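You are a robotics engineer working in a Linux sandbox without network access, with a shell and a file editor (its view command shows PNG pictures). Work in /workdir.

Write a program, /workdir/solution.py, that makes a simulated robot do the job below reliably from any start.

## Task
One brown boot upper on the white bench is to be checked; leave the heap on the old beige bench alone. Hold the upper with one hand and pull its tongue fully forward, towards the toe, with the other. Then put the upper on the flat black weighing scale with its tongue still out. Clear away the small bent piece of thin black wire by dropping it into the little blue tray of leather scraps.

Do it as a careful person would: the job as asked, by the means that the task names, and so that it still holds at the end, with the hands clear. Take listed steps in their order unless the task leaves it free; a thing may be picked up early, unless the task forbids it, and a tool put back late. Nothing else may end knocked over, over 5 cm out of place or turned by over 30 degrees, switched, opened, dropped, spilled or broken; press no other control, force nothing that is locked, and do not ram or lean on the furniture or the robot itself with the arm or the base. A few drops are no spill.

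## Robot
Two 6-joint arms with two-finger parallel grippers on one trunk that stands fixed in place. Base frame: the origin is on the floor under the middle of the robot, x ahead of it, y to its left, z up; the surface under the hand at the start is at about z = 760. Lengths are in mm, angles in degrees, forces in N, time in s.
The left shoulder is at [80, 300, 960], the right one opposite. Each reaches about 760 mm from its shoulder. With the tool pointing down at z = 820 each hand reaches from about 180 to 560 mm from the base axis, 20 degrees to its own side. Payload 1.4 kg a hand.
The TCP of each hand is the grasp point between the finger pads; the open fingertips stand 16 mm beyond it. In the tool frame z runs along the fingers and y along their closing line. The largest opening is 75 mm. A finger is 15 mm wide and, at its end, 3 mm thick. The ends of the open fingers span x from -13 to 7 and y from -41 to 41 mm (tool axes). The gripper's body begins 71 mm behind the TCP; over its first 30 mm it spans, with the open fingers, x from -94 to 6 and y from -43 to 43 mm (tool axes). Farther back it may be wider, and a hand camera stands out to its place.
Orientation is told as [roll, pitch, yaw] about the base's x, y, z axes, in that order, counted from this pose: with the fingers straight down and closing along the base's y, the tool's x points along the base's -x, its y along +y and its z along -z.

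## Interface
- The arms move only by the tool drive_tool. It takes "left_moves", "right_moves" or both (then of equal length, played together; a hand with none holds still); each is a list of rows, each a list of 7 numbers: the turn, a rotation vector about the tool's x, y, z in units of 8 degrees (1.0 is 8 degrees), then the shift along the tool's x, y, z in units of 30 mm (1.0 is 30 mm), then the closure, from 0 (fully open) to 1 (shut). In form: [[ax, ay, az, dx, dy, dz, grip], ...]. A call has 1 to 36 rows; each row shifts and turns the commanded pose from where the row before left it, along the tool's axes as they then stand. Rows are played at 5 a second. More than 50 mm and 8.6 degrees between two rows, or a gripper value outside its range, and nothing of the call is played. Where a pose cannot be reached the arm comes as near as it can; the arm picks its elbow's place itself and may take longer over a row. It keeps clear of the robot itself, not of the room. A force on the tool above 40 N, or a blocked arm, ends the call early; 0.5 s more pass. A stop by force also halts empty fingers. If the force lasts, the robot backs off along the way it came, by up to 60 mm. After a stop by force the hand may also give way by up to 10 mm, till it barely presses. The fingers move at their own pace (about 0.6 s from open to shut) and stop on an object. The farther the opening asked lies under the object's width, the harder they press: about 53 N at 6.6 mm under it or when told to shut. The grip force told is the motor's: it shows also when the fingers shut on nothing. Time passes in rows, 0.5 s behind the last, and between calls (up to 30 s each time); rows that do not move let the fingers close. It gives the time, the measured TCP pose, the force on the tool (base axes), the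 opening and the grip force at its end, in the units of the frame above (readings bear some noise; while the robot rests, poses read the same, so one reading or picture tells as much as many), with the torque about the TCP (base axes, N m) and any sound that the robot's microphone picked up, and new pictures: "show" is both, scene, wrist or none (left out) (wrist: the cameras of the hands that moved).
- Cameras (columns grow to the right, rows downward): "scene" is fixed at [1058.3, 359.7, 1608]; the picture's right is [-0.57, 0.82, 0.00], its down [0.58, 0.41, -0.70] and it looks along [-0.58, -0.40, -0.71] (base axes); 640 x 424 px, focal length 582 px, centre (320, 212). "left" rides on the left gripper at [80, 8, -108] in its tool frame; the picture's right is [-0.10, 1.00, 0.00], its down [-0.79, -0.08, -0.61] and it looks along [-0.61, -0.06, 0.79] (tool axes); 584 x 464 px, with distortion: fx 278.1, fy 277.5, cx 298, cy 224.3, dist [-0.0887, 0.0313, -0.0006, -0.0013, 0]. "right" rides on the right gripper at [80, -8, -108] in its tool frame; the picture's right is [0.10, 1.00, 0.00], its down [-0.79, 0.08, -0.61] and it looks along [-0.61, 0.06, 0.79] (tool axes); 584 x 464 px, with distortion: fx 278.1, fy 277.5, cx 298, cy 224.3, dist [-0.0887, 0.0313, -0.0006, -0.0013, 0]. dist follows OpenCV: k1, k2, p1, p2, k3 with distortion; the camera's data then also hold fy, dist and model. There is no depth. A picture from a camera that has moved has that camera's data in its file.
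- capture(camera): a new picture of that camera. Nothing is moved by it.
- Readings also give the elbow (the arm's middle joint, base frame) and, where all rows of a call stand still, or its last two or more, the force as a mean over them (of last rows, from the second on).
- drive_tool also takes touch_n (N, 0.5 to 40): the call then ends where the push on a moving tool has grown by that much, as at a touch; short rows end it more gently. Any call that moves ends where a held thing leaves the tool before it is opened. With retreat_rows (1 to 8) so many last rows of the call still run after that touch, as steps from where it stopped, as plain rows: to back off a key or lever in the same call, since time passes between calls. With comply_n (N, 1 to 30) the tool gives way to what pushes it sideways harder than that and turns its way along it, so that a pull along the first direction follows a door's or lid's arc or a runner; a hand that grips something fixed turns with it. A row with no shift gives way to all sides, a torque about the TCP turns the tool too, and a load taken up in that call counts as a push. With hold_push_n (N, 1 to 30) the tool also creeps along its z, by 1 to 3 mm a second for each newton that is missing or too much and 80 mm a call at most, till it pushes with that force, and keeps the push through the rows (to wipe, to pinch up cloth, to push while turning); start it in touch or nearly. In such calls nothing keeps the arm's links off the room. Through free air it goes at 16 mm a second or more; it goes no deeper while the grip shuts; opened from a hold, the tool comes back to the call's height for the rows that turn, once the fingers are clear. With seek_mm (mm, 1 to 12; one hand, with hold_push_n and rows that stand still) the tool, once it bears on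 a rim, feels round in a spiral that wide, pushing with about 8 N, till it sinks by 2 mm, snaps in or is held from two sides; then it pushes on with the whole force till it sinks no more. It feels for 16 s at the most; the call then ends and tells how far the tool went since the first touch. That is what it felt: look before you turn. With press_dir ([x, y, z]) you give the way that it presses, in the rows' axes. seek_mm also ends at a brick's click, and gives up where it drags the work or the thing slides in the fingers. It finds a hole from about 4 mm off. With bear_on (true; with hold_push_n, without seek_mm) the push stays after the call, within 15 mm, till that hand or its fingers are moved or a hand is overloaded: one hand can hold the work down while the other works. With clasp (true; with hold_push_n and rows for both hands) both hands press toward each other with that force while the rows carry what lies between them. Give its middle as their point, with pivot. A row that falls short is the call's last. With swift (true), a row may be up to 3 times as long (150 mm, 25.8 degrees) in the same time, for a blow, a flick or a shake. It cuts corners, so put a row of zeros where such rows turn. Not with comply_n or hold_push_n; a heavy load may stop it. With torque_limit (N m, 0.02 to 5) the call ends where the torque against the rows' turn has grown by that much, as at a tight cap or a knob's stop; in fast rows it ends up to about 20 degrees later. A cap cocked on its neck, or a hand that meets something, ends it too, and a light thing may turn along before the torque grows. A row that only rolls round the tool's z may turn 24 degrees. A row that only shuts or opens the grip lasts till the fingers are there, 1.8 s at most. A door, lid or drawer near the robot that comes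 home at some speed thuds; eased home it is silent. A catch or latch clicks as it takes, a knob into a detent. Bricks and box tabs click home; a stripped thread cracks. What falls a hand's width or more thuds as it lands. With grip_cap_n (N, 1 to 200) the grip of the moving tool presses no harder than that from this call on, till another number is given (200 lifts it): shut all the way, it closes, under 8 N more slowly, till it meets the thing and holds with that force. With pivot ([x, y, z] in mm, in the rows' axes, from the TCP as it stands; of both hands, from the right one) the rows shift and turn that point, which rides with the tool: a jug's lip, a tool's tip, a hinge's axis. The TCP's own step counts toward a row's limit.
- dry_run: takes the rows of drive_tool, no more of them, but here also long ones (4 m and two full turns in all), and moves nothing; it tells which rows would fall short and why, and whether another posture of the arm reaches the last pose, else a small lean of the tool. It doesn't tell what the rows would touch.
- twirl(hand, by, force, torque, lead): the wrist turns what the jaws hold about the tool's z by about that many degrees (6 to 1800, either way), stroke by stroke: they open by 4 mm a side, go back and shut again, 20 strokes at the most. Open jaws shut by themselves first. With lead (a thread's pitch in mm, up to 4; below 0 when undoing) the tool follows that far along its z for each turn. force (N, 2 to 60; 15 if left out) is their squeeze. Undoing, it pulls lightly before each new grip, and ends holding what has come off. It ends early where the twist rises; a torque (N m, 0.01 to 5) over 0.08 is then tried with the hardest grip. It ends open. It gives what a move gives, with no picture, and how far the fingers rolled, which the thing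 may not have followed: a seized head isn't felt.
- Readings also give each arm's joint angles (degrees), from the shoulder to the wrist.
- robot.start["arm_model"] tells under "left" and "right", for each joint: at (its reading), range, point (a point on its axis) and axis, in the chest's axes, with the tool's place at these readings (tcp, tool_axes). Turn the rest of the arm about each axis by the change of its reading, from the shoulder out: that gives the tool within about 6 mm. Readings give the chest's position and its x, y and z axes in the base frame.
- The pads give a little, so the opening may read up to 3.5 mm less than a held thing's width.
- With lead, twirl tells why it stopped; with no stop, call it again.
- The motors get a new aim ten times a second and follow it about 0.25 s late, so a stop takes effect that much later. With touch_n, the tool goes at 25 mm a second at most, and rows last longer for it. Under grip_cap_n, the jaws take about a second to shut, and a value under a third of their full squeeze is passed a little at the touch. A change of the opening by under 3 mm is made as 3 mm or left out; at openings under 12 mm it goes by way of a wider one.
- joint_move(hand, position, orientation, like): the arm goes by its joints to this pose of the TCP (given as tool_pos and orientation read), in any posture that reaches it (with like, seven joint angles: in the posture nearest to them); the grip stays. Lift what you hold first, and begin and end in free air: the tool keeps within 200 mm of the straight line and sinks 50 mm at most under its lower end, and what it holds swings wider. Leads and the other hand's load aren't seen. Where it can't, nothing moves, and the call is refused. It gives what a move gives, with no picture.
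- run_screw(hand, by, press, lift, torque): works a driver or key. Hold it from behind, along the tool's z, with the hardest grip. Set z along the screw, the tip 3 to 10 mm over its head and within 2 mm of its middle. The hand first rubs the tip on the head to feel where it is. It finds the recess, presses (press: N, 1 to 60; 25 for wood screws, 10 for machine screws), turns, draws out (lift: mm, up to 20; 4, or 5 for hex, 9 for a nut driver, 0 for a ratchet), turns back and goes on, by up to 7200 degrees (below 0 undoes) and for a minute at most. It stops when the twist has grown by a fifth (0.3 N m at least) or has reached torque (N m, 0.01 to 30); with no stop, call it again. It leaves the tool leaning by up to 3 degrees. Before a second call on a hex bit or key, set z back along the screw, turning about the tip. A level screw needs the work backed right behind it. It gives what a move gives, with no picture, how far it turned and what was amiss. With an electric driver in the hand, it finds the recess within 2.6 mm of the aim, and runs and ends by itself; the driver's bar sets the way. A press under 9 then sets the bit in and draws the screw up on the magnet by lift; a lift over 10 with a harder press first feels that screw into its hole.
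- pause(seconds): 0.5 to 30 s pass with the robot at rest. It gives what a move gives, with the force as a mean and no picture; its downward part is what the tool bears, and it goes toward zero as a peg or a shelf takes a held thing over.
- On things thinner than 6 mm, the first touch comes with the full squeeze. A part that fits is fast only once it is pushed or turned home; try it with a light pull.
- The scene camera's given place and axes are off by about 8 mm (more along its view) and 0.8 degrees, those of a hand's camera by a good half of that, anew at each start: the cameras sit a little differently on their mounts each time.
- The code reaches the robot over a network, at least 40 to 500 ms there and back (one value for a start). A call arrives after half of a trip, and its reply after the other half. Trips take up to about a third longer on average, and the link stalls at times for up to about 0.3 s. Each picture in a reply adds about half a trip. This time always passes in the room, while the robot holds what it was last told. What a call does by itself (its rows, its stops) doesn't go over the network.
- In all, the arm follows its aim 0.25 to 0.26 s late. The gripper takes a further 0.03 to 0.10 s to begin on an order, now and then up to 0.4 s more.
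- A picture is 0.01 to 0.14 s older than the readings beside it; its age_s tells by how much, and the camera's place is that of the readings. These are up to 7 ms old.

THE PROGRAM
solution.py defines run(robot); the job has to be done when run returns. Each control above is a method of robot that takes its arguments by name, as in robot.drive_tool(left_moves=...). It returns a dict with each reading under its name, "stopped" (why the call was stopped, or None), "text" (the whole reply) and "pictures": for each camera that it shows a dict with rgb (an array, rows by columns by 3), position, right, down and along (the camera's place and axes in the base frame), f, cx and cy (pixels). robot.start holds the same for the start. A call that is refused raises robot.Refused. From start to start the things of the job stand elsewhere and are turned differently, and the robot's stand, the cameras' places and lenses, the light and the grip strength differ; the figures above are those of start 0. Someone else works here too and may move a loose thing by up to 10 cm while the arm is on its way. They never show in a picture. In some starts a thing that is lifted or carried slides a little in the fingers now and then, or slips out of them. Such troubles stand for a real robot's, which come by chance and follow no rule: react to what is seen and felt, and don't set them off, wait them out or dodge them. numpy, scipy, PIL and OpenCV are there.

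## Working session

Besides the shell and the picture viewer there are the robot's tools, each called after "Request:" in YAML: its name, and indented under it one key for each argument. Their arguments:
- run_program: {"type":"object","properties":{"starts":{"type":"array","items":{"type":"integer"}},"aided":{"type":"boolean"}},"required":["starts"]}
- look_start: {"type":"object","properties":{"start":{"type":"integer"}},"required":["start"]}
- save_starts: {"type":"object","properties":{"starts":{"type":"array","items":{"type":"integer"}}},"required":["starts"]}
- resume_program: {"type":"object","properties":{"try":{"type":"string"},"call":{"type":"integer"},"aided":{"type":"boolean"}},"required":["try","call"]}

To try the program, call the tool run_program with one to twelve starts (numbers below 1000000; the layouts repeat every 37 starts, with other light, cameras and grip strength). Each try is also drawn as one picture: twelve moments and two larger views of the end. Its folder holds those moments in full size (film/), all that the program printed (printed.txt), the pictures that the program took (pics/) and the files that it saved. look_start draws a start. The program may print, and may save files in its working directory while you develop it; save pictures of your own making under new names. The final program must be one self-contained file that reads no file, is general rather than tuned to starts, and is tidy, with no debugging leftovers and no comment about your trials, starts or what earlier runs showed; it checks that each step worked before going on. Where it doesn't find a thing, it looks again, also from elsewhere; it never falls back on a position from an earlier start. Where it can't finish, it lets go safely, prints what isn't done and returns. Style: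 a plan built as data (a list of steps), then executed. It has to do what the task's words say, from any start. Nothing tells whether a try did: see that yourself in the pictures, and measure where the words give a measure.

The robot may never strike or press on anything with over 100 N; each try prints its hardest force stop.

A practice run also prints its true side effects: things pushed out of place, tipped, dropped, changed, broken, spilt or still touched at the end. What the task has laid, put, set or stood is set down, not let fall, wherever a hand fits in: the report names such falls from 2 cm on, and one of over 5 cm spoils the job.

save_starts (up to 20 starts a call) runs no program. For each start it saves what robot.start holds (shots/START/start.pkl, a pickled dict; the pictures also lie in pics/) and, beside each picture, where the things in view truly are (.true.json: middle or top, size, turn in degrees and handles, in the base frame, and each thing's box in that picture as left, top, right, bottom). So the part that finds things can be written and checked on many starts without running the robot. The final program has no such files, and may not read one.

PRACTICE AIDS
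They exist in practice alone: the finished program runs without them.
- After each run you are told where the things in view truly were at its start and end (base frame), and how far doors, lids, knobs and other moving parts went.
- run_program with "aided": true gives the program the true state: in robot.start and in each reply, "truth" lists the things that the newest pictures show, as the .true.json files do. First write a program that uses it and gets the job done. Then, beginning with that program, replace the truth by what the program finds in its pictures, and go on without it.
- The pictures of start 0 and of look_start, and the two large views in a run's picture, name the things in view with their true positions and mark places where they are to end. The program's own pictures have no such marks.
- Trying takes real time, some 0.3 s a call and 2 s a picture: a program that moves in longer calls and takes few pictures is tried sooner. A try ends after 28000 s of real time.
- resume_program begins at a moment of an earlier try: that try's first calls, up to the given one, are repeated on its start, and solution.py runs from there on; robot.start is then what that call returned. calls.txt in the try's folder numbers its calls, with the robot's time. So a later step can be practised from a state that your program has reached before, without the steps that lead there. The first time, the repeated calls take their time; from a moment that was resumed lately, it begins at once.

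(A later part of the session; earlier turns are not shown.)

Request:
run_program:
  starts: [213,214,215,218,219,220,221,222,223,225,226,227]
  aided: false

```text
start 213: the program ran to its end; ended at 257 s after 122 calls; force stops 0; side effects: none; picture: runs/032_start213/film.png
truly, at the start (base frame, mm): boot upper middle [447.0, 38.0, 827.0], turned 21.0 degrees; boot tongue middle [450.0, 38.0, 869.0], turned to -0.0 degrees (shut 0.0, open 75.0); kitchen scale pan top [514.0, 260.0, 778.0], turned -90.0 degrees; bent wire tie middle [472.0, -162.0, 774.0], turned 17.0 degrees; scrap tray middle [659.0, -231.0, 777.0], turned -74.0 degrees; kitchen scale tare button middle [410.0, 205.0, 779.0], slid to -0.0 (shut 0.0, open 2.0); strip of arrow stickers middle [313.0, -195.0, 764.0], its own corners [[298.0, -106.0, 760.0], [282.0, -280.0, 760.0], [325.0, -284.0, 771.0], [341.0, -109.0, 771.0]], 89% lying open; kitchen scale middle [496.0, 260.0, 769.0], turned -90.0 degrees; long white string middle [419.0, -336.0, 761.0]; zero key middle [610.0, 383.0, 816.0], slid to -0.0 (shut 0.0, open 6.0)
truly, at the end (base frame, mm): boot upper middle [521.0, 261.0, 845.0], turned -19.0 degrees; boot tongue middle [592.0, 235.0, 889.0], turned to 75.0 degrees (shut 0.0, open 75.0); kitchen scale pan top [514.0, 260.0, 778.0], turned -90.0 degrees; bent wire tie middle [662.0, -237.0, 779.0], turned 5.0 degrees; scrap tray middle [659.0, -231.0, 777.0], turned -74.0 degrees; long white string middle [419.0, -336.0, 761.0]; strip of arrow stickers middle [313.0, -195.0, 764.0], its own corners [[298.0, -106.0, 760.0], [282.0, -280.0, 760.0], [325.0, -284.0, 771.0], [341.0, -109.0, 771.0]], 89% lying open; kitchen scale tare button middle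 [410.0, 205.0, 779.0], slid to -0.0 (shut 0.0, open 2.0); kitchen scale middle [496.0, 260.0, 769.0], turned -90.0 degrees; mobile phone middle [394.0, -540.0, 765.0], turned -88.0 degrees; zero key middle [610.0, 383.0, 816.0], slid to -0.0 (shut 0.0, open 6.0); count key middle [610.0, 415.0, 816.0], slid to -0.0 (shut 0.0, open 6.0); boot upper middle [409.0, -727.0, 915.0], turned -50.0 degrees; leather offcut middle [625.0, -242.0, 765.0], turned -76.0 degrees
truly, parts that move: boot tongue turns from 0 (shut) to 75 (open) degrees: -0 at the start, -0 to 75 on the way, 75 at the end; kitchen scale tare button slides from 0 (shut) to 2 (open) mm: -0 at the start, -0 to -0 on the way, -0 at the end; zero key slides from 0 (shut) to 6 (open) mm: -0 at the start, -0 to -0 on the way, -0 at the end; count key slides from 0 (shut) to 6 (open) mm: -0 at the start, -0 to -0 on the way, -0 at the end
All steps are done and checked.

start 214: the program ran to its end; ended at 301 s after 160 calls; force stops 0; side effects: none; picture: runs/032_start214/film.png
truly, at the start (base frame, mm): boot upper middle [662.0, -55.0, 827.0], turned -176.0 degrees; boot tongue middle [659.0, -54.0, 869.0], turned to -0.0 degrees (shut 0.0, open 75.0); kitchen scale pan top [590.0, 160.0, 778.0], turned -90.0 degrees; bent wire tie middle [532.0, -214.0, 774.0], turned -52.0 degrees; scrap tray middle [702.0, -211.0, 777.0], turned 98.0 degrees; strip of arrow stickers middle [313.0, -295.0, 764.0], its own corners [[298.0, -206.0, 760.0], [282.0, -380.0, 760.0], [325.0, -384.0, 771.0], [341.0, -210.0, 771.0]], 89% lying open; kitchen scale tare button middle [486.0, 105.0, 779.0], slid to -0.0 (shut 0.0, open 2.0); count key middle [610.0, 315.0, 816.0], slid to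 -0.0 (shut 0.0, open 6.0); zero key middle [610.0, 283.0, 816.0], slid to -0.0 (shut 0.0, open 6.0); long white string middle [419.0, -436.0, 761.0]; kitchen scale middle [572.0, 160.0, 769.0], turned -90.0 degrees
truly, at the end (base frame, mm): boot upper middle [596.0, 161.0, 845.0], turned -18.0 degrees; boot tongue middle [669.0, 136.0, 889.0], turned to 75.0 degrees (shut 0.0, open 75.0); kitchen scale pan top [590.0, 160.0, 778.0], turned -90.0 degrees; bent wire tie middle [708.0, -205.0, 777.0], turned 3.0 degrees; scrap tray middle [702.0, -211.0, 777.0], turned 98.0 degrees; strip of arrow stickers middle [313.0, -295.0, 764.0], its own corners [[298.0, -206.0, 760.0], [282.0, -380.0, 760.0], [325.0, -384.0, 771.0], [341.0, -210.0, 771.0]], 89% lying open; long white string middle [419.0, -436.0, 761.0]; count key middle [610.0, 315.0, 816.0], slid to -0.0 (shut 0.0, open 6.0); zero key middle [610.0, 283.0, 816.0], slid to -0.0 (shut 0.0, open 6.0); kitchen scale tare button middle [486.0, 105.0, 779.0], slid to -0.0 (shut 0.0, open 2.0); kitchen scale middle [572.0, 160.0, 769.0], turned -90.0 degrees; mobile phone middle [394.0, -641.0, 765.0], turned -88.0 degrees
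truly, parts that move: boot tongue turns from 0 (shut) to 75 (open) degrees: -0 at the start, -0 to 75 on the way, 75 at the end; kitchen scale tare button slides from 0 (shut) to 2 (open) mm: -0 at the start, -0 to -0 on the way, -0 at the end; count key slides from 0 (shut) to 6 (open) mm: -0 at the start, -0 to -0 on the way, -0 at the end; zero key slides from 0 (shut) to 6 (open) mm: -0 at the start, -0 to -0 on the way, -0 at the end
All steps are done and checked.

start 215: the program ran to its end; ended at 246 s after 125 calls; force stops 0; side effects: none; picture: runs/032_start215/film.png
truly, at the start (base frame, mm): boot upper middle [594.0, -4.0, 827.0], turned -2.0 degrees; boot tongue middle [596.0, -5.0, 869.0], turned to -0.0 degrees (shut 0.0, open 75.0); kitchen scale pan top [541.0, 210.0, 778.0], turned -90.0 degrees; bent wire tie middle [512.0, -182.0, 774.0], turned 116.0 degrees; scrap tray middle [639.0, -183.0, 777.0], turned 162.0 degrees; strip of arrow stickers middle [263.0, -245.0, 764.0], its own corners [[248.0, -156.0, 760.0], [232.0, -330.0, 760.0], [275.0, -334.0, 771.0], [291.0, -160.0, 771.0]], 89% lying open; kitchen scale tare button middle [437.0, 155.0, 779.0], slid to -0.0 (shut 0.0, open 2.0); zero key middle [560.0, 333.0, 816.0], slid to -0.0 (shut 0.0, open 6.0); count key middle [560.0, 365.0, 816.0], slid to -0.0 (shut 0.0, open 6.0); kitchen scale middle [523.0, 210.0, 769.0], turned -90.0 degrees; long white string middle [369.0, -386.0, 761.0]
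truly, at the end (base frame, mm): boot upper middle [547.0, 211.0, 845.0], turned -21.0 degrees; boot tongue middle [618.0, 182.0, 889.0], turned to 75.0 degrees (shut 0.0, open 75.0); kitchen scale pan top [541.0, 210.0, 778.0], turned -90.0 degrees; bent wire tie middle [654.0, -188.0, 777.0], turned -180.0 degrees; scrap tray middle [639.0, -183.0, 777.0], turned 162.0 degrees; strip of arrow stickers middle [263.0, -245.0, 764.0], its own corners [[248.0, -156.0, 760.0], [232.0, -330.0, 760.0], [275.0, -334.0, 771.0], [291.0, -160.0, 771.0]], 89% lying open; long white string middle [369.0, -386.0, 761.0]; kitchen scale tare button middle [437.0, 155.0, 779.0], slid to -0.0 (shut 0.0, open 2.0); zero key middle [560.0, 333.0, 816.0], slid to -0.0 (shut 0.0, open 6.0); mobile phone middle [344.0, -590.0, 765.0], turned -88.0 degrees; kitchen scale middle [523.0, 210.0, 769.0], turned -90.0 degrees; leather offcut middle [619.0, -215.0, 765.0], turned 170.0 degrees; boot upper middle [359.0, -777.0, 915.0], turned -50.0 degrees
truly, parts that move: boot tongue turns from 0 (shut) to 75 (open) degrees: -0 at the start, -0 to 75 on the way, 75 at the end; kitchen scale tare button slides from 0 (shut) to 2 (open) mm: -0 at the start, -0 to -0 on the way, -0 at the end; zero key slides from 0 (shut) to 6 (open) mm: -0 at the start, -0 to -0 on the way, -0 at the end; count key slides from 0 (shut) to 6 (open) mm: -0 at the start, -0 to -0 on the way, -0 at the end
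All steps are done and checked.

start 218: the program ran to its end; ended at 320 s after 170 calls; force stops 0; side effects: none; picture: runs/032_start218/film.png
truly, at the start (base frame, mm): boot upper middle [599.0, -33.0, 827.0], turned 165.0 degrees; boot tongue middle [597.0, -31.0, 869.0], turned to -0.0 degrees (shut 0.0, open 75.0); kitchen scale pan top [542.0, 210.0, 778.0], turned -90.0 degrees; bent wire tie middle [409.0, -184.0, 774.0], turned -85.0 degrees; scrap tray middle [681.0, -237.0, 777.0], turned 127.0 degrees; strip of arrow stickers middle [313.0, -245.0, 764.0], its own corners [[298.0, -156.0, 760.0], [282.0, -330.0, 760.0], [325.0, -334.0, 771.0], [341.0, -160.0, 771.0]], 89% lying open; kitchen scale tare button middle [438.0, 155.0, 779.0], slid to -0.0 (shut 0.0, open 2.0); long white string middle [419.0, -386.0, 761.0]; kitchen scale middle [524.0, 210.0, 769.0], turned -90.0 degrees
truly, at the end (base frame, mm): boot upper middle [555.0, 211.0, 845.0], turned -20.0 degrees; boot tongue middle [627.0, 184.0, 889.0], turned to 75.0 degrees (shut 0.0, open 75.0); kitchen scale pan top [542.0, 210.0, 778.0], turned -90.0 degrees; bent wire tie middle [705.0, -235.0, 777.0], turned -6.0 degrees; scrap tray middle [681.0, -237.0, 777.0], turned 127.0 degrees; strip of arrow stickers middle [313.0, -245.0, 764.0], its own corners [[298.0, -156.0, 760.0], [282.0, -330.0, 760.0], [325.0, -334.0, 771.0], [341.0, -160.0, 771.0]], 89% lying open; long white string middle [419.0, -386.0, 761.0]; kitchen scale tare button middle [438.0, 155.0, 779.0], slid to -0.0 (shut 0.0, open 2.0); mobile phone middle [394.0, -591.0, 765.0], turned -88.0 degrees; kitchen scale middle [524.0, 210.0, 769.0], turned -90.0 degrees; zero key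 middle [610.0, 333.0, 816.0], slid to -0.0 (shut 0.0, open 6.0); count key middle [610.0, 365.0, 816.0], slid to -0.0 (shut 0.0, open 6.0); leather offcut middle [646.0, -252.0, 765.0], turned 135.0 degrees; boot upper middle [409.0, -777.0, 915.0], turned -50.0 degrees
truly, parts that move: boot tongue turns from 0 (shut) to 75 (open) degrees: -0 at the start, -0 to 75 on the way, 75 at the end; kitchen scale tare button slides from 0 (shut) to 2 (open) mm: -0 at the start, -0 to -0 on the way, -0 at the end; zero key slides from 0 (shut) to 6 (open) mm: -0 at the start, -0 to -0 on the way, -0 at the end; count key slides from 0 (shut) to 6 (open) mm: -0 at the start, -0 to -0 on the way, -0 at the end
All steps are done and checked.

start 219: the program ran to its end; ended at 285 s after 152 calls; force stops 0; side effects: none; picture: runs/032_start219/film.png
truly, at the start (base frame, mm): boot upper middle [568.0, -9.0, 827.0], turned 178.0 degrees; boot tongue middle [566.0, -8.0, 869.0], turned to -0.0 degrees (shut 0.0, open 75.0); kitchen scale pan top [474.0, 210.0, 778.0], turned -90.0 degrees; bent wire tie middle [349.0, -177.0, 774.0], turned -83.0 degrees; scrap tray middle [498.0, -156.0, 777.0], turned -84.0 degrees; strip of arrow stickers middle [263.0, -245.0, 764.0], its own corners [[248.0, -156.0, 760.0], [232.0, -330.0, 760.0], [275.0, -334.0, 771.0], [291.0, -160.0, 771.0]], 89% lying open; kitchen scale tare button middle [370.0, 155.0, 779.0], slid to -0.0 (shut 0.0, open 2.0); leather offcut middle [463.0, -161.0, 765.0], turned -85.0 degrees; leather offcut middle [487.0, -166.0, 765.0], turned -83.0 degrees; kitchen scale middle [456.0, 210.0, 769.0], turned -90.0 degrees; leather offcut middle [510.0, -156.0, 765.0],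 turned -93.0 degrees; long white string middle [369.0, -386.0, 761.0]; leather offcut middle [535.0, -161.0, 765.0], turned -76.0 degrees; zero key middle [560.0, 333.0, 816.0], slid to -0.0 (shut 0.0, open 6.0)
truly, at the end (base frame, mm): boot upper middle [480.0, 210.0, 845.0], turned -20.0 degrees; boot tongue middle [551.0, 182.0, 889.0], turned to 75.0 degrees (shut 0.0, open 75.0); kitchen scale pan top [474.0, 210.0, 778.0], turned -90.0 degrees; bent wire tie middle [503.0, -152.0, 777.0], turned 23.0 degrees; scrap tray middle [498.0, -156.0, 777.0], turned -84.0 degrees; strip of arrow stickers middle [263.0, -245.0, 764.0], its own corners [[248.0, -156.0, 760.0], [232.0, -330.0, 760.0], [275.0, -334.0, 771.0], [291.0, -160.0, 771.0]], 89% lying open; long white string middle [369.0, -386.0, 761.0]; kitchen scale tare button middle [370.0, 155.0, 779.0], slid to -0.0 (shut 0.0, open 2.0); kitchen scale middle [456.0, 210.0, 769.0], turned -90.0 degrees; zero key middle [560.0, 333.0, 816.0], slid to -0.0 (shut 0.0, open 6.0); count key middle [560.0, 365.0, 816.0], slid to -0.0 (shut 0.0, open 6.0); leather offcut middle [463.0, -161.0, 765.0], turned -85.0 degrees; mobile phone middle [344.0, -590.0, 765.0], turned -88.0 degrees; leather offcut middle [487.0, -166.0, 765.0], turned -83.0 degrees; leather offcut middle [510.0, -156.0, 765.0], turned -93.0 degrees; leather offcut middle [535.0, -161.0, 765.0], turned -76.0 degrees
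truly, parts that move: boot tongue turns from 0 (shut) to 75 (open) degrees: -0 at the start, -0 to 75 on the way, 75 at the end; kitchen scale tare button slides from 0 (shut) to 2 (open) mm: -0 at the start, -0 to -0 on the way, -0 at the end; zero key slides from 0 (shut) to 6 (open) mm: -0 at the start, -0 to -0 on the way, -0 at the end; count key slides from 0 (shut) to 6 (open) mm: -0 at the start, -0 to -0 on the way, -0 at the end
All steps are done and checked.

start 220: the program ran to its end; ended at 234 s after 140 calls; force stops 0; side effects: none; picture: runs/032_start220/film.png
truly, at the start (base frame, mm): boot upper middle [562.0, 21.0, 827.0], turned -3.0 degrees; boot tongue middle [564.0, 20.0, 869.0], turned to -0.0 degrees (shut 0.0, open 75.0); kitchen scale pan top [541.0, 210.0, 778.0], turned -90.0 degrees; bent wire tie middle [451.0, -210.0, 774.0], turned -123.0 degrees; scrap tray middle [588.0, -258.0, 777.0], turned 50.0 degrees; strip of arrow stickers middle [263.0, -245.0, 764.0], its own corners [[248.0, -156.0, 760.0], [232.0, -330.0, 760.0], [275.0, -334.0, 771.0], [291.0, -160.0, 771.0]], 89% lying open; kitchen scale tare button middle [437.0, 155.0, 779.0], slid to -0.0 (shut 0.0, open 2.0); kitchen scale middle [523.0, 210.0, 769.0], turned -90.0 degrees; long white string middle [369.0, -386.0, 761.0]; leather offcut middle [566.0, -228.0, 765.0], turned 58.0 degrees; zero key middle [560.0, 333.0, 816.0], slid to -0.0 (shut 0.0, open 6.0); leather offcut middle [579.0, -250.0, 765.0], turned 41.0 degrees
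truly, at the end (base frame, mm): boot upper middle [547.0, 213.0, 845.0], turned -20.0 degrees; boot tongue middle [619.0, 186.0, 889.0], turned to 75.0 degrees (shut 0.0, open 75.0); kitchen scale pan top [541.0, 210.0, 778.0], turned -90.0 degrees; scrap tray middle [588.0, -258.0, 777.0], turned 50.0 degrees; strip of arrow stickers middle [263.0, -245.0, 764.0], its own corners [[248.0, -156.0, 760.0], [232.0, -330.0, 760.0], [275.0, -334.0, 771.0], [291.0, -160.0, 771.0]], 89% lying open; long white string middle [369.0, -386.0, 761.0]; kitchen scale tare button middle [437.0, 155.0, 779.0], slid to -0.0 (shut 0.0, open 2.0); zero key middle [560.0, 333.0, 816.0], slid to -0.0 (shut 0.0, open 6.0); count key middle [560.0, 365.0, 816.0], slid to -0.0 (shut 0.0, open 6.0); mobile phone middle [344.0, -590.0, 765.0], turned -88.0 degrees; kitchen scale middle [523.0, 210.0, 769.0], turned -90.0 degrees; leather offcut middle [566.0, -228.0, 765.0], turned 58.0 degrees; leather offcut middle [579.0, -250.0, 765.0], turned 41.0 degrees; leather offcut middle [602.0, -259.0, 765.0], turned 51.0 degrees; leather offcut middle [616.0, -280.0, 765.0], turned 49.0 degrees; boot upper middle [359.0, -777.0, 915.0], turned -50.0 degrees
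truly, parts that move: boot tongue turns from 0 (shut) to 75 (open) degrees: -0 at the start, -0 to 75 on the way, 75 at the end; kitchen scale tare button slides from 0 (shut) to 2 (open) mm: -0 at the start, -0 to -0 on the way, -0 at the end; zero key slides from 0 (shut) to 6 (open) mm: -0 at the start, -0 to -0 on the way, -0 at the end; count key slides from 0 (shut) to 6 (open) mm: -0 at the start, -0 to -0 on the way, -0 at the end
Setback in 'hold the upper': the left hand does not see the boot where it was.
All steps are done and checked.

start 221: the program ran to its end; ended at 316 s after 170 calls; force stops 0; side effects: none; picture: runs/032_start221/film.png
truly, at the start (base frame, mm): boot upper middle [462.0, -70.0, 827.0], turned 100.0 degrees; boot tongue middle [463.0, -67.0, 869.0], turned to -0.0 degrees (shut 0.0, open 75.0); kitchen scale pan top [468.0, 221.0, 778.0], turned -90.0 degrees; bent wire tie middle [419.0, -267.0, 774.0], turned 27.0 degrees; scrap tray middle [726.0, -269.0, 777.0], turned -148.0 degrees; kitchen scale tare button middle [364.0, 166.0, 779.0], slid to -0.0 (shut 0.0, open 2.0); kitchen scale middle [450.0, 221.0, 769.0], turned -90.0 degrees; strip of arrow stickers middle [313.0, -295.0, 764.0], its own corners [[298.0, -206.0, 760.0], [282.0, -380.0, 760.0], [325.0, -384.0, 771.0], [341.0, -209.0, 771.0]], 89% lying open; count key middle [610.0, 315.0, 816.0], slid to -0.0 (shut 0.0, open 6.0); zero key middle [610.0, 283.0, 816.0], slid to -0.0 (shut 0.0, open 6.0); long white string middle [419.0, -436.0, 761.0]
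truly, at the end (base frame, mm): boot upper middle [478.0, 227.0, 845.0], turned -17.0 degrees; boot tongue middle [551.0, 204.0, 889.0], turned to 74.8 degrees (shut 0.0, open 75.0); bent wire tie middle [736.0, -265.0, 775.0], turned 0.0 degrees; scrap tray middle [726.0, -269.0, 777.0], turned -148.0 degrees; strip of arrow stickers middle [313.0, -295.0, 764.0], its own corners [[298.0, -206.0, 760.0], [282.0, -380.0, 760.0], [325.0, -384.0, 771.0], [341.0, -209.0, 771.0]], 89% lying open; kitchen scale middle [450.0, 221.0, 769.0], turned -90.0 degrees; long white string middle [419.0, -436.0, 761.0]; zero key middle [610.0, 283.0, 816.0], slid to -0.0 (shut 0.0, open 6.0); mobile phone middle [394.0, -640.0, 765.0], turned -88.0 degrees
truly, parts that move: boot tongue turns from 0 (shut) to 75 (open) degrees: -0 at the start, -0 to 75 on the way, 74.8 at the end; kitchen scale tare button slides from 0 (shut) to 2 (open) mm: -0 at the start, -0 to -0 on the way, -0 at the end; count key slides from 0 (shut) to 6 (open) mm: -0 at the start, -0 to -0 on the way, -0 at the end; zero key slides from 0 (shut) to 6 (open) mm: -0 at the start, -0 to -0 on the way, -0 at the end
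Setback in 'bring the upper within the left hand's reach': the boot is no longer where it was.
All steps are done and checked.

start 222: the program ran to its end; ended at 264 s after 161 calls; force stops 0; side effects: none; picture: runs/032_start222/film.png
truly, at the start (base frame, mm): boot upper middle [667.0, -35.0, 827.0], turned 11.0 degrees; boot tongue middle [670.0, -36.0, 869.0], turned to -0.0 degrees (shut 0.0, open 75.0); kitchen scale pan top [490.0, 210.0, 778.0], turned -90.0 degrees; bent wire tie middle [483.0, -210.0, 774.0], turned -95.0 degrees; scrap tray middle [757.0, -260.0, 777.0], turned 109.0 degrees; kitchen scale tare button middle [386.0, 155.0, 779.0], slid to -0.0 (shut 0.0, open 2.0); strip of arrow stickers middle [263.0, -245.0, 764.0], its own corners [[248.0, -156.0, 760.0], [232.0, -330.0, 760.0], [275.0, -334.0, 771.0], [291.0, -159.0, 771.0]], 89% lying open; kitchen scale middle [472.0, 210.0, 769.0], turned -90.0 degrees; long white string middle [369.0, -386.0, 761.0]; zero key middle [560.0, 333.0, 816.0], slid to -0.0 (shut 0.0, open 6.0)
truly, at the end (base frame, mm): boot upper middle [496.0, 212.0, 845.0], turned -18.0 degrees; boot tongue middle [568.0, 187.0, 889.0], turned to 75.0 degrees (shut 0.0, open 75.0); bent wire tie middle [775.0, -266.0, 777.0], turned 160.0 degrees; scrap tray middle [757.0, -260.0, 777.0], turned 109.0 degrees; strip of arrow stickers middle [263.0, -245.0, 764.0], its own corners [[248.0, -156.0, 760.0], [232.0, -330.0, 760.0], [275.0, -334.0, 771.0], [291.0, -159.0, 771.0]], 89% lying open; long white string middle [369.0, -386.0, 761.0]; kitchen scale middle [472.0, 210.0, 769.0], turned -90.0 degrees; count key middle [560.0, 365.0, 816.0], slid to -0.0 (shut 0.0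, open 6.0); mobile phone middle [344.0, -590.0, 765.0], turned -88.0 degrees; boot upper middle [359.0, -777.0, 915.0], turned -50.0 degrees
truly, parts that move: boot tongue turns from 0 (shut) to 75 (open) degrees: -0 at the start, -0 to 75 on the way, 75 at the end; kitchen scale tare button slides from 0 (shut) to 2 (open) mm: -0 at the start, -0 to -0 on the way, -0 at the end; zero key slides from 0 (shut) to 6 (open) mm: -0 at the start, -0 to -0 on the way, -0 at the end; count key slides from 0 (shut) to 6 (open) mm: -0 at the start, -0 to -0 on the way, -0 at the end
All steps are done and checked.

start 223: the program ran to its end; ended at 267 s after 151 calls; force stops 0; side effects: none; picture: runs/032_start223/film.png
truly, at the start (base frame, mm): boot upper middle [498.0, 23.0, 827.0], turned -171.0 degrees; boot tongue middle [495.0, 24.0, 869.0], turned to -0.0 degrees (shut 0.0, open 75.0); kitchen scale pan top [575.0, 260.0, 778.0], turned -90.0 degrees; bent wire tie middle [592.0, -286.0, 774.0], turned -116.0 degrees; scrap tray middle [806.0, -143.0, 777.0], turned -48.0 degrees; strip of arrow stickers middle [263.0, -195.0, 764.0], its own corners [[248.0, -106.0, 760.0], [232.0, -280.0, 760.0], [275.0, -284.0, 771.0], [291.0, -110.0, 771.0]], 89% lying open; kitchen scale tare button middle [471.0, 205.0, 779.0], slid to -0.0 (shut 0.0, open 2.0); long white string middle [369.0, -336.0, 761.0]; zero key middle [560.0, 383.0, 816.0], slid to -0.0 (shut 0.0, open 6.0); count key middle [560.0, 415.0, 816.0], slid to -0.0 (shut 0.0, open 6.0); kitchen scale middle [557.0, 260.0, 769.0], turned -90.0 degrees
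truly, at the end (base frame, mm): boot upper middle [579.0, 262.0, 845.0], turned -20.0 degrees; boot tongue middle [651.0, 235.0, 889.0], turned to 75.0 degrees (shut 0.0, open 75.0); kitchen scale pan top [575.0, 260.0, 778.0], turned -90.0 degrees; bent wire tie middle [826.0, -156.0, 776.0], turned 175.0 degrees; scrap tray middle [806.0, -143.0, 777.0], turned -48.0 degrees; long white string middle [369.0, -336.0, 761.0]; strip of arrow stickers middle [264.0, -175.0, 764.0], its own corners [[232.0, -91.0, 760.0], [250.0, -265.0, 760.0], [293.0, -260.0, 771.0], [275.0, -86.0, 771.0]], 90% lying open; kitchen scale tare button middle [471.0, 205.0, 779.0], slid to -0.0 (shut 0.0, open 2.0); mobile phone middle [344.0, -540.0, 765.0], turned -88.0 degrees; zero key middle [560.0, 383.0, 816.0], slid to -0.0 (shut 0.0, open 6.0); kitchen scale middle [557.0, 260.0, 769.0], turned -90.0 degrees; boot upper middle [359.0, -727.0, 915.0], turned -50.0 degrees; boot tongue middle [379.0, -741.0, 941.0], turned to -0.0 degrees (shut -50.0, open 20.0)
truly, parts that move: boot tongue turns from 0 (shut) to 75 (open) degrees: -0 at the start, -0 to 75 on the way, 75 at the end; kitchen scale tare button slides from 0 (shut) to 2 (open) mm: -0 at the start, -0 to -0 on the way, -0 at the end; zero key slides from 0 (shut) to 6 (open) mm: -0 at the start, -0 to -0 on the way, -0 at the end; count key slides from 0 (shut) to 6 (open) mm: -0 at the start, -0 to -0 on the way, -0 at the end; boot tongue turns from 0 (shut) to 75 (open) degrees: -0 at the start, -0 to -0 on the way, -0 at the end; boot tongue turns from -50 (shut) to 20 (open) degrees: -0 at the start, -0 to -0 on the way, -0 at the end; boot tongue turns from 0 (shut) to 75 (open) degrees: 4.8 at the start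, 4.8 to 4.8 on the way, 4.8 at the end; boot tongue turns from 0 (shut) to 75 (open) degrees: 4.8 at the start, 4.8 to 4.8 on the way, 4.8 at the end
All steps are done and checked.

start 225: the program ran to its end; ended at 288 s after 169 calls; force stops 0; side effects: none; picture: runs/032_start225/film.png
truly, at the start (base frame, mm): boot upper middle [724.0, -94.0, 827.0], turned -175.0 degrees; boot tongue middle [721.0, -93.0, 869.0], turned to -0.0 degrees (shut 0.0, open 75.0); kitchen scale pan top [584.0, 160.0, 778.0], turned -90.0 degrees; bent wire tie middle [631.0, -216.0, 774.0], turned 141.0 degrees; scrap tray middle [782.0, -279.0, 777.0], turned 49.0 degrees; strip of arrow stickers middle [313.0, -295.0, 764.0], its own corners [[298.0, -206.0, 760.0], [282.0, -380.0, 760.0], [325.0, -384.0, 771.0], [341.0, -210.0, 771.0]], 89% lying open; kitchen scale tare button middle [480.0, 105.0, 779.0], slid to -0.0 (shut 0.0, open 2.0); count key middle [610.0, 315.0, 816.0], slid to -0.0 (shut 0.0, open 6.0); zero key middle [610.0, 283.0, 816.0], slid to -0.0 (shut 0.0, open 6.0); kitchen scale middle [566.0, 160.0, 769.0], turned -90.0 degrees
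truly, at the end (base frame, mm): boot upper middle [596.0, 169.0, 845.0], turned -17.0 degrees; boot tongue middle [668.0, 145.0, 889.0], turned to 75.0 degrees (shut 0.0, open 75.0); kitchen scale pan top [584.0, 160.0, 778.0], turned -90.0 degrees; bent wire tie middle [799.0, -290.0, 777.0], turned 180.0 degrees; scrap tray middle [782.0, -279.0, 777.0], turned 49.0 degrees; strip of arrow stickers middle [313.0, -295.0, 764.0], its own corners [[298.0, -206.0, 760.0], [282.0, -380.0, 760.0], [325.0, -384.0, 771.0], [341.0, -210.0, 771.0]], 89% lying open; long white string middle [419.0, -436.0, 761.0]; count key middle [610.0, 315.0, 816.0], slid to -0.0 (shut 0.0, open 6.0); kitchen scale tare button middle [480.0, 105.0, 779.0], slid to -0.0 (shut 0.0, open 2.0); mobile phone middle [394.0, -641.0, 765.0], turned -88.0 degrees; kitchen scale middle [566.0, 160.0, 769.0], turned -90.0 degrees
truly, parts that move: boot tongue turns from 0 (shut) to 75 (open) degrees: -0 at the start, -0 to 75 on the way, 75 at the end; kitchen scale tare button slides from 0 (shut) to 2 (open) mm: -0 at the start, -0 to -0 on the way, -0 at the end; count key slides from 0 (shut) to 6 (open) mm: -0 at the start, -0 to -0 on the way, -0 at the end; zero key slides from 0 (shut) to 6 (open) mm: -0 at the start, -0 to -0 on the way, -0 at the end
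All steps are done and checked.

start 226: the program ran to its end; ended at 366 s after 189 calls; force stops 0; side effects: none; picture: runs/032_start226/film.png
truly, at the start (base frame, mm): boot upper middle [516.0, 48.0, 827.0], turned -171.0 degrees; boot tongue middle [513.0, 49.0, 869.0], turned to -0.0 degrees (shut 0.0, open 75.0); kitchen scale pan top [518.0, 305.0, 778.0], turned -90.0 degrees; bent wire tie middle [487.0, -98.0, 774.0], turned 162.0 degrees; scrap tray middle [710.0, -224.0, 777.0], turned 125.0 degrees; strip of arrow stickers middle [363.0, -195.0, 764.0], its own corners [[348.0, -106.0, 760.0], [332.0, -280.0, 760.0], [375.0, -284.0, 771.0], [391.0, -110.0, 771.0]], 89% lying open; kitchen scale tare button middle [414.0, 250.0, 779.0], slid to -0.0 (shut 0.0, open 2.0); long white string middle [469.0, -336.0, 761.0]; kitchen scale middle [500.0, 305.0, 769.0], turned -90.0 degrees
truly, at the end (base frame, mm): boot upper middle [525.0, 303.0, 845.0], turned -19.0 degrees; boot tongue middle [597.0, 277.0, 889.0], turned to 75.0 degrees (shut 0.0, open 75.0); kitchen scale pan top [518.0, 305.0, 778.0], turned -90.0 degrees; bent wire tie middle [731.0, -227.0, 777.0], turned 180.0 degrees; scrap tray middle [710.0, -224.0, 777.0], turned 125.0 degrees; kitchen scale tare button middle [414.0, 250.0, 779.0], slid to -0.0 (shut 0.0, open 2.0); strip of arrow stickers middle [363.0, -195.0, 764.0], its own corners [[348.0, -106.0, 760.0], [332.0, -280.0, 760.0], [375.0, -284.0, 771.0], [391.0, -110.0, 771.0]], 89% lying open; long white string middle [469.0, -336.0, 761.0]; kitchen scale middle [500.0, 305.0, 769.0], turned -90.0 degrees; mobile phone middle [444.0, -541.0, 765.0], turned -88.0 degrees; zero key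 middle [660.0, 383.0, 816.0], slid to -0.0 (shut 0.0, open 6.0); boot upper middle [459.0, -727.0, 915.0], turned -50.0 degrees
truly, parts that move: boot tongue turns from 0 (shut) to 75 (open) degrees: -0 at the start, -0 to 75 on the way, 75 at the end; kitchen scale tare button slides from 0 (shut) to 2 (open) mm: -0 at the start, -0 to -0 on the way, -0 at the end; zero key slides from 0 (shut) to 6 (open) mm: -0 at the start, -0 to -0 on the way, -0 at the end; count key slides from 0 (shut) to 6 (open) mm: -0 at the start, -0 to -0 on the way, -0 at the end
All steps are done and checked.

start 227: the program ran to its end; ended at 273 s after 156 calls; force stops 0; side effects: none; picture: runs/032_start227/film.png
truly, at the start (base frame, mm): boot upper middle [596.0, 17.0, 827.0], turned 0.0 degrees; boot tongue middle [598.0, 16.0, 869.0], turned to -0.0 degrees (shut 0.0, open 75.0); kitchen scale pan top [418.0, 256.0, 778.0], turned -90.0 degrees; bent wire tie middle [404.0, 31.0, 774.0], turned 87.0 degrees; scrap tray middle [502.0, -171.0, 777.0], turned 3.0 degrees; kitchen scale tare button middle [314.0, 201.0, 779.0], slid to -0.0 (shut 0.0, open 2.0); kitchen scale middle [400.0, 256.0, 769.0], turned -90.0 degrees; strip of arrow stickers middle [263.0, -245.0, 764.0], its own corners [[248.0, -156.0, 760.0], [232.0, -330.0, 760.0], [275.0, -334.0, 771.0], [291.0, -160.0, 771.0]], 89% lying open; leather offcut middle [502.0, -159.0, 765.0], turned -6.0 degrees; leather offcut middle [509.0, -134.0, 765.0], turned 11.0 degrees; zero key middle [560.0, 333.0, 816.0], slid to -0.0 (shut 0.0, open 6.0); leather offcut middle [511.0, -182.0, 765.0], turned 4.0 degrees; leather offcut middle [505.0, -206.0, 765.0], turned 2.0 degrees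; count key middle [560.0, 365.0, 816.0], slid to -0.0 (shut 0.0, open 6.0); long white string middle [369.0, -386.0, 761.0]
truly, at the end (base frame, mm): boot upper middle [422.0, 253.0, 845.0], turned -21.0 degrees; boot tongue middle [492.0, 225.0, 889.0], turned to 75.0 degrees (shut 0.0, open 75.0); bent wire tie middle [504.0, -162.0, 777.0], turned 10.0 degrees; scrap tray middle [502.0, -171.0, 777.0], turned 3.0 degrees; strip of arrow stickers middle [263.0, -245.0, 764.0], its own corners [[248.0, -156.0, 760.0], [232.0, -330.0, 760.0], [275.0, -334.0, 771.0], [291.0, -160.0, 771.0]], 89% lying open; long white string middle [369.0, -386.0, 761.0]; kitchen scale middle [400.0, 256.0, 769.0], turned -90.0 degrees; mobile phone middle [344.0, -590.0, 765.0], turned -88.0 degrees; leather offcut middle [505.0, -206.0, 765.0], turned 2.0 degrees; leather offcut middle [511.0, -182.0, 765.0], turned 4.0 degrees; leather offcut middle [502.0, -159.0, 765.0], turned -6.0 degrees; leather offcut middle [509.0, -134.0, 765.0], turned 11.0 degrees; boot upper middle [359.0, -777.0, 915.0], turned -50.0 degrees
truly, parts that move: boot tongue turns from 0 (shut) to 75 (open) degrees: -0 at the start, -0 to 75 on the way, 75 at the end; kitchen scale tare button slides from 0 (shut) to 2 (open) mm: -0 at the start, -0 to -0 on the way, -0 at the end; zero key slides from 0 (shut) to 6 (open) mm: -0 at the start, -0 to -0 on the way, -0 at the end; count key slides from 0 (shut) to 6 (open) mm: -0 at the start, -0 to -0 on the way, -0 at the end
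Setback in 'stand it in the right hand's reach': the upper slides in the fingers.
Setback in setting the upper down: a move was stopped (stopped in row 6 (left hand): the held thing left the tool; the commanded pose is now the measured one).
All steps are done and checked.
```

View /workdir/runs/032_start220/film.png

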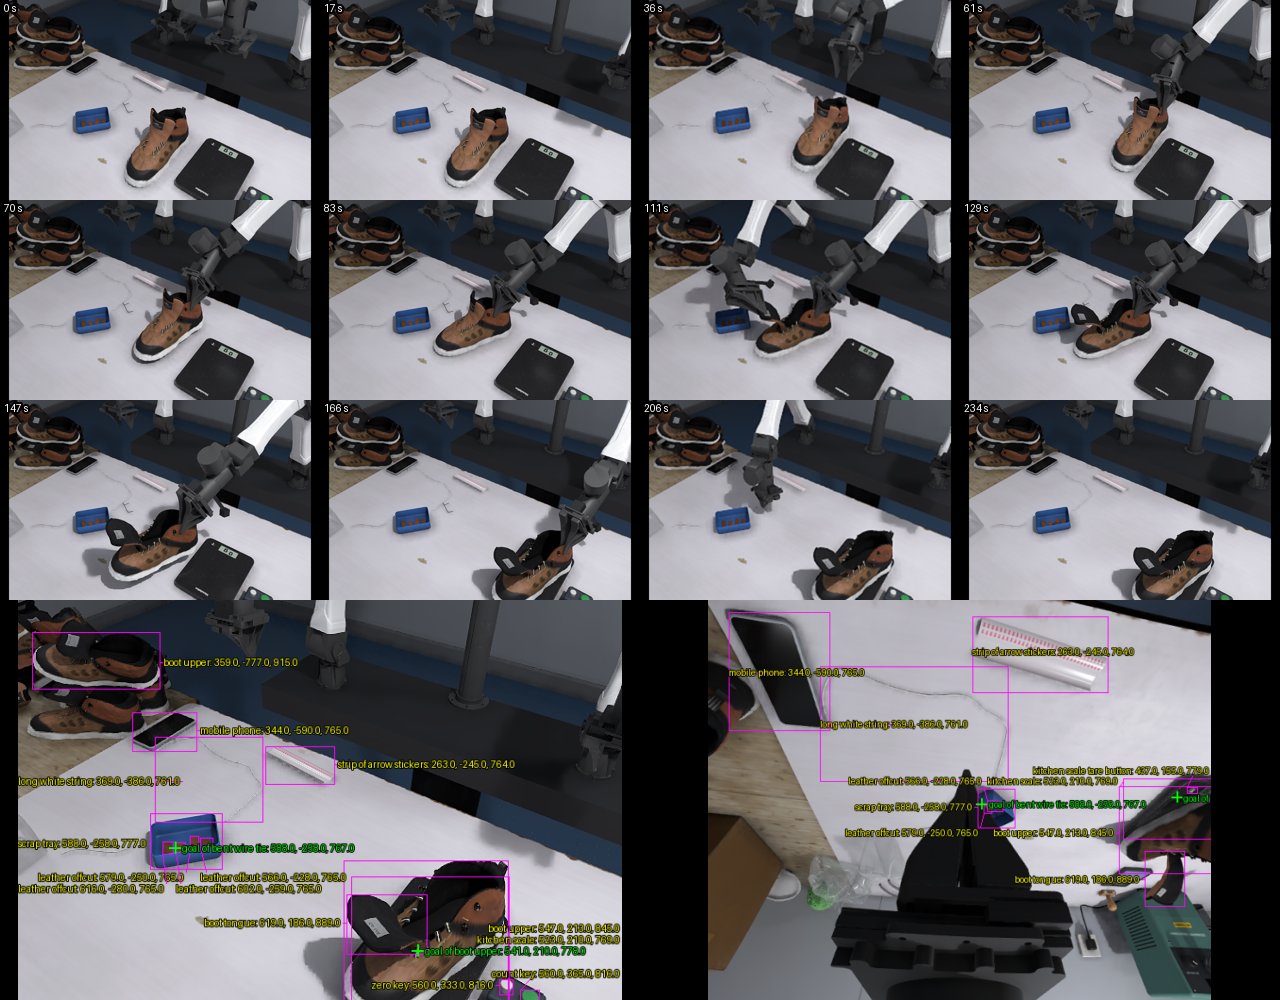

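```bash
cd /workdir/runs/032_start220; ls . film; ls pics | tail -24; cat printed.txt; tail -45 calls.txt | cut -c1-220
```

```text
.:
calls.txt
film
film.png
pics
printed.txt
solution.py

film:
00_0s.png
01_17s.png
02_36s.png
03_61s.png
04_70s.png
05_83s.png
06_111s.png
07_129s.png
08_147s.png
09_166s.png
10_206s.png
11_234s.png
107_scene.json
107_scene.png
112_scene.json
112_scene.png
116_right.json
116_right.png
119_right.json
119_right.png
121_right.json
121_right.png
131_right.json
131_right.png
140_scene.json
140_scene.png
143_right.json
143_right.png
146_right.json
146_right.png
148_right.json
148_right.png
157_scene.json
157_scene.png
158_right.json
158_right.png
Setback in 'hold the upper': the left hand does not see the boot where it was.
All steps are done and checked.
96 172.4 s drive_tool
97 173.3 s drive_tool
98 173.3 s capture
99 177.9 s drive_tool
100 178.7 s drive_tool
101 180.1 s drive_tool
102 180.1 s capture
103 183.7 s drive_tool
104 183.7 s capture
105 186.5 s drive_tool
106 186.5 s capture
107 188.9 s drive_tool
108 189.7 s drive_tool
109 190.5 s drive_tool
110 191.2 s drive_tool
111 192.0 s drive_tool
112 194.2 s drive_tool
113 196.4 s drive_tool
114 198.6 s drive_tool
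115 198.6 s capture
116 201.1 s drive_tool
117 201.9 s drive_tool
118 202.6 s drive_tool
119 203.4 s drive_tool
120 204.2 s drive_tool
121 205.8 s drive_tool
122 207.8 s drive_tool
123 207.8 s capture
124 212.1 s drive_tool
125 212.9 s drive_tool
126 213.0 s capture
127 215.1 s drive_tool
128 215.8 s drive_tool
129 215.9 s capture
130 217.7 s drive_tool
131 217.8 s capture
132 219.4 s drive_tool
133 220.8 s drive_tool
134 223.3 s drive_tool
135 224.9 s drive_tool
136 227.3 s drive_tool
137 229.5 s drive_tool
138 230.2 s drive_tool
139 230.3 s capture
140 234.1 s capture
```

```bash
cd /workdir/runs/032_start220; python - <<'PY'
from PIL import Image
ims=[]
for n in ('146_right','148_right','158_right'):
    ims.append(Image.open(f'pics/{n}.png').convert('RGB'))
a=Image.open('pics/140_scene.png').convert('RGB'); b=Image.open('pics/157_scene.png').convert('RGB'); c=Image.open('film/11_234s.png').convert('RGB')
print(a.size,c.size)
S=Image.new('RGB',(584*3,464+440))
for k,i in enumerate(ims): S.paste(i,(584*k,0))
for k,i in enumerate((a,b,c)):
    sx=i.size[0]/640
    cr=i.crop([int(v*sx) for v in (120,212,236,300)]).resize((580,440),Image.BICUBIC)
    cr=cr.point(lambda v:int(255*(v/255)**0.65))
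    S.paste(cr,(584*k,464))
S.save('/workdir/viz/a.png')
PY
```

```text
(640, 424) (640, 400)
```

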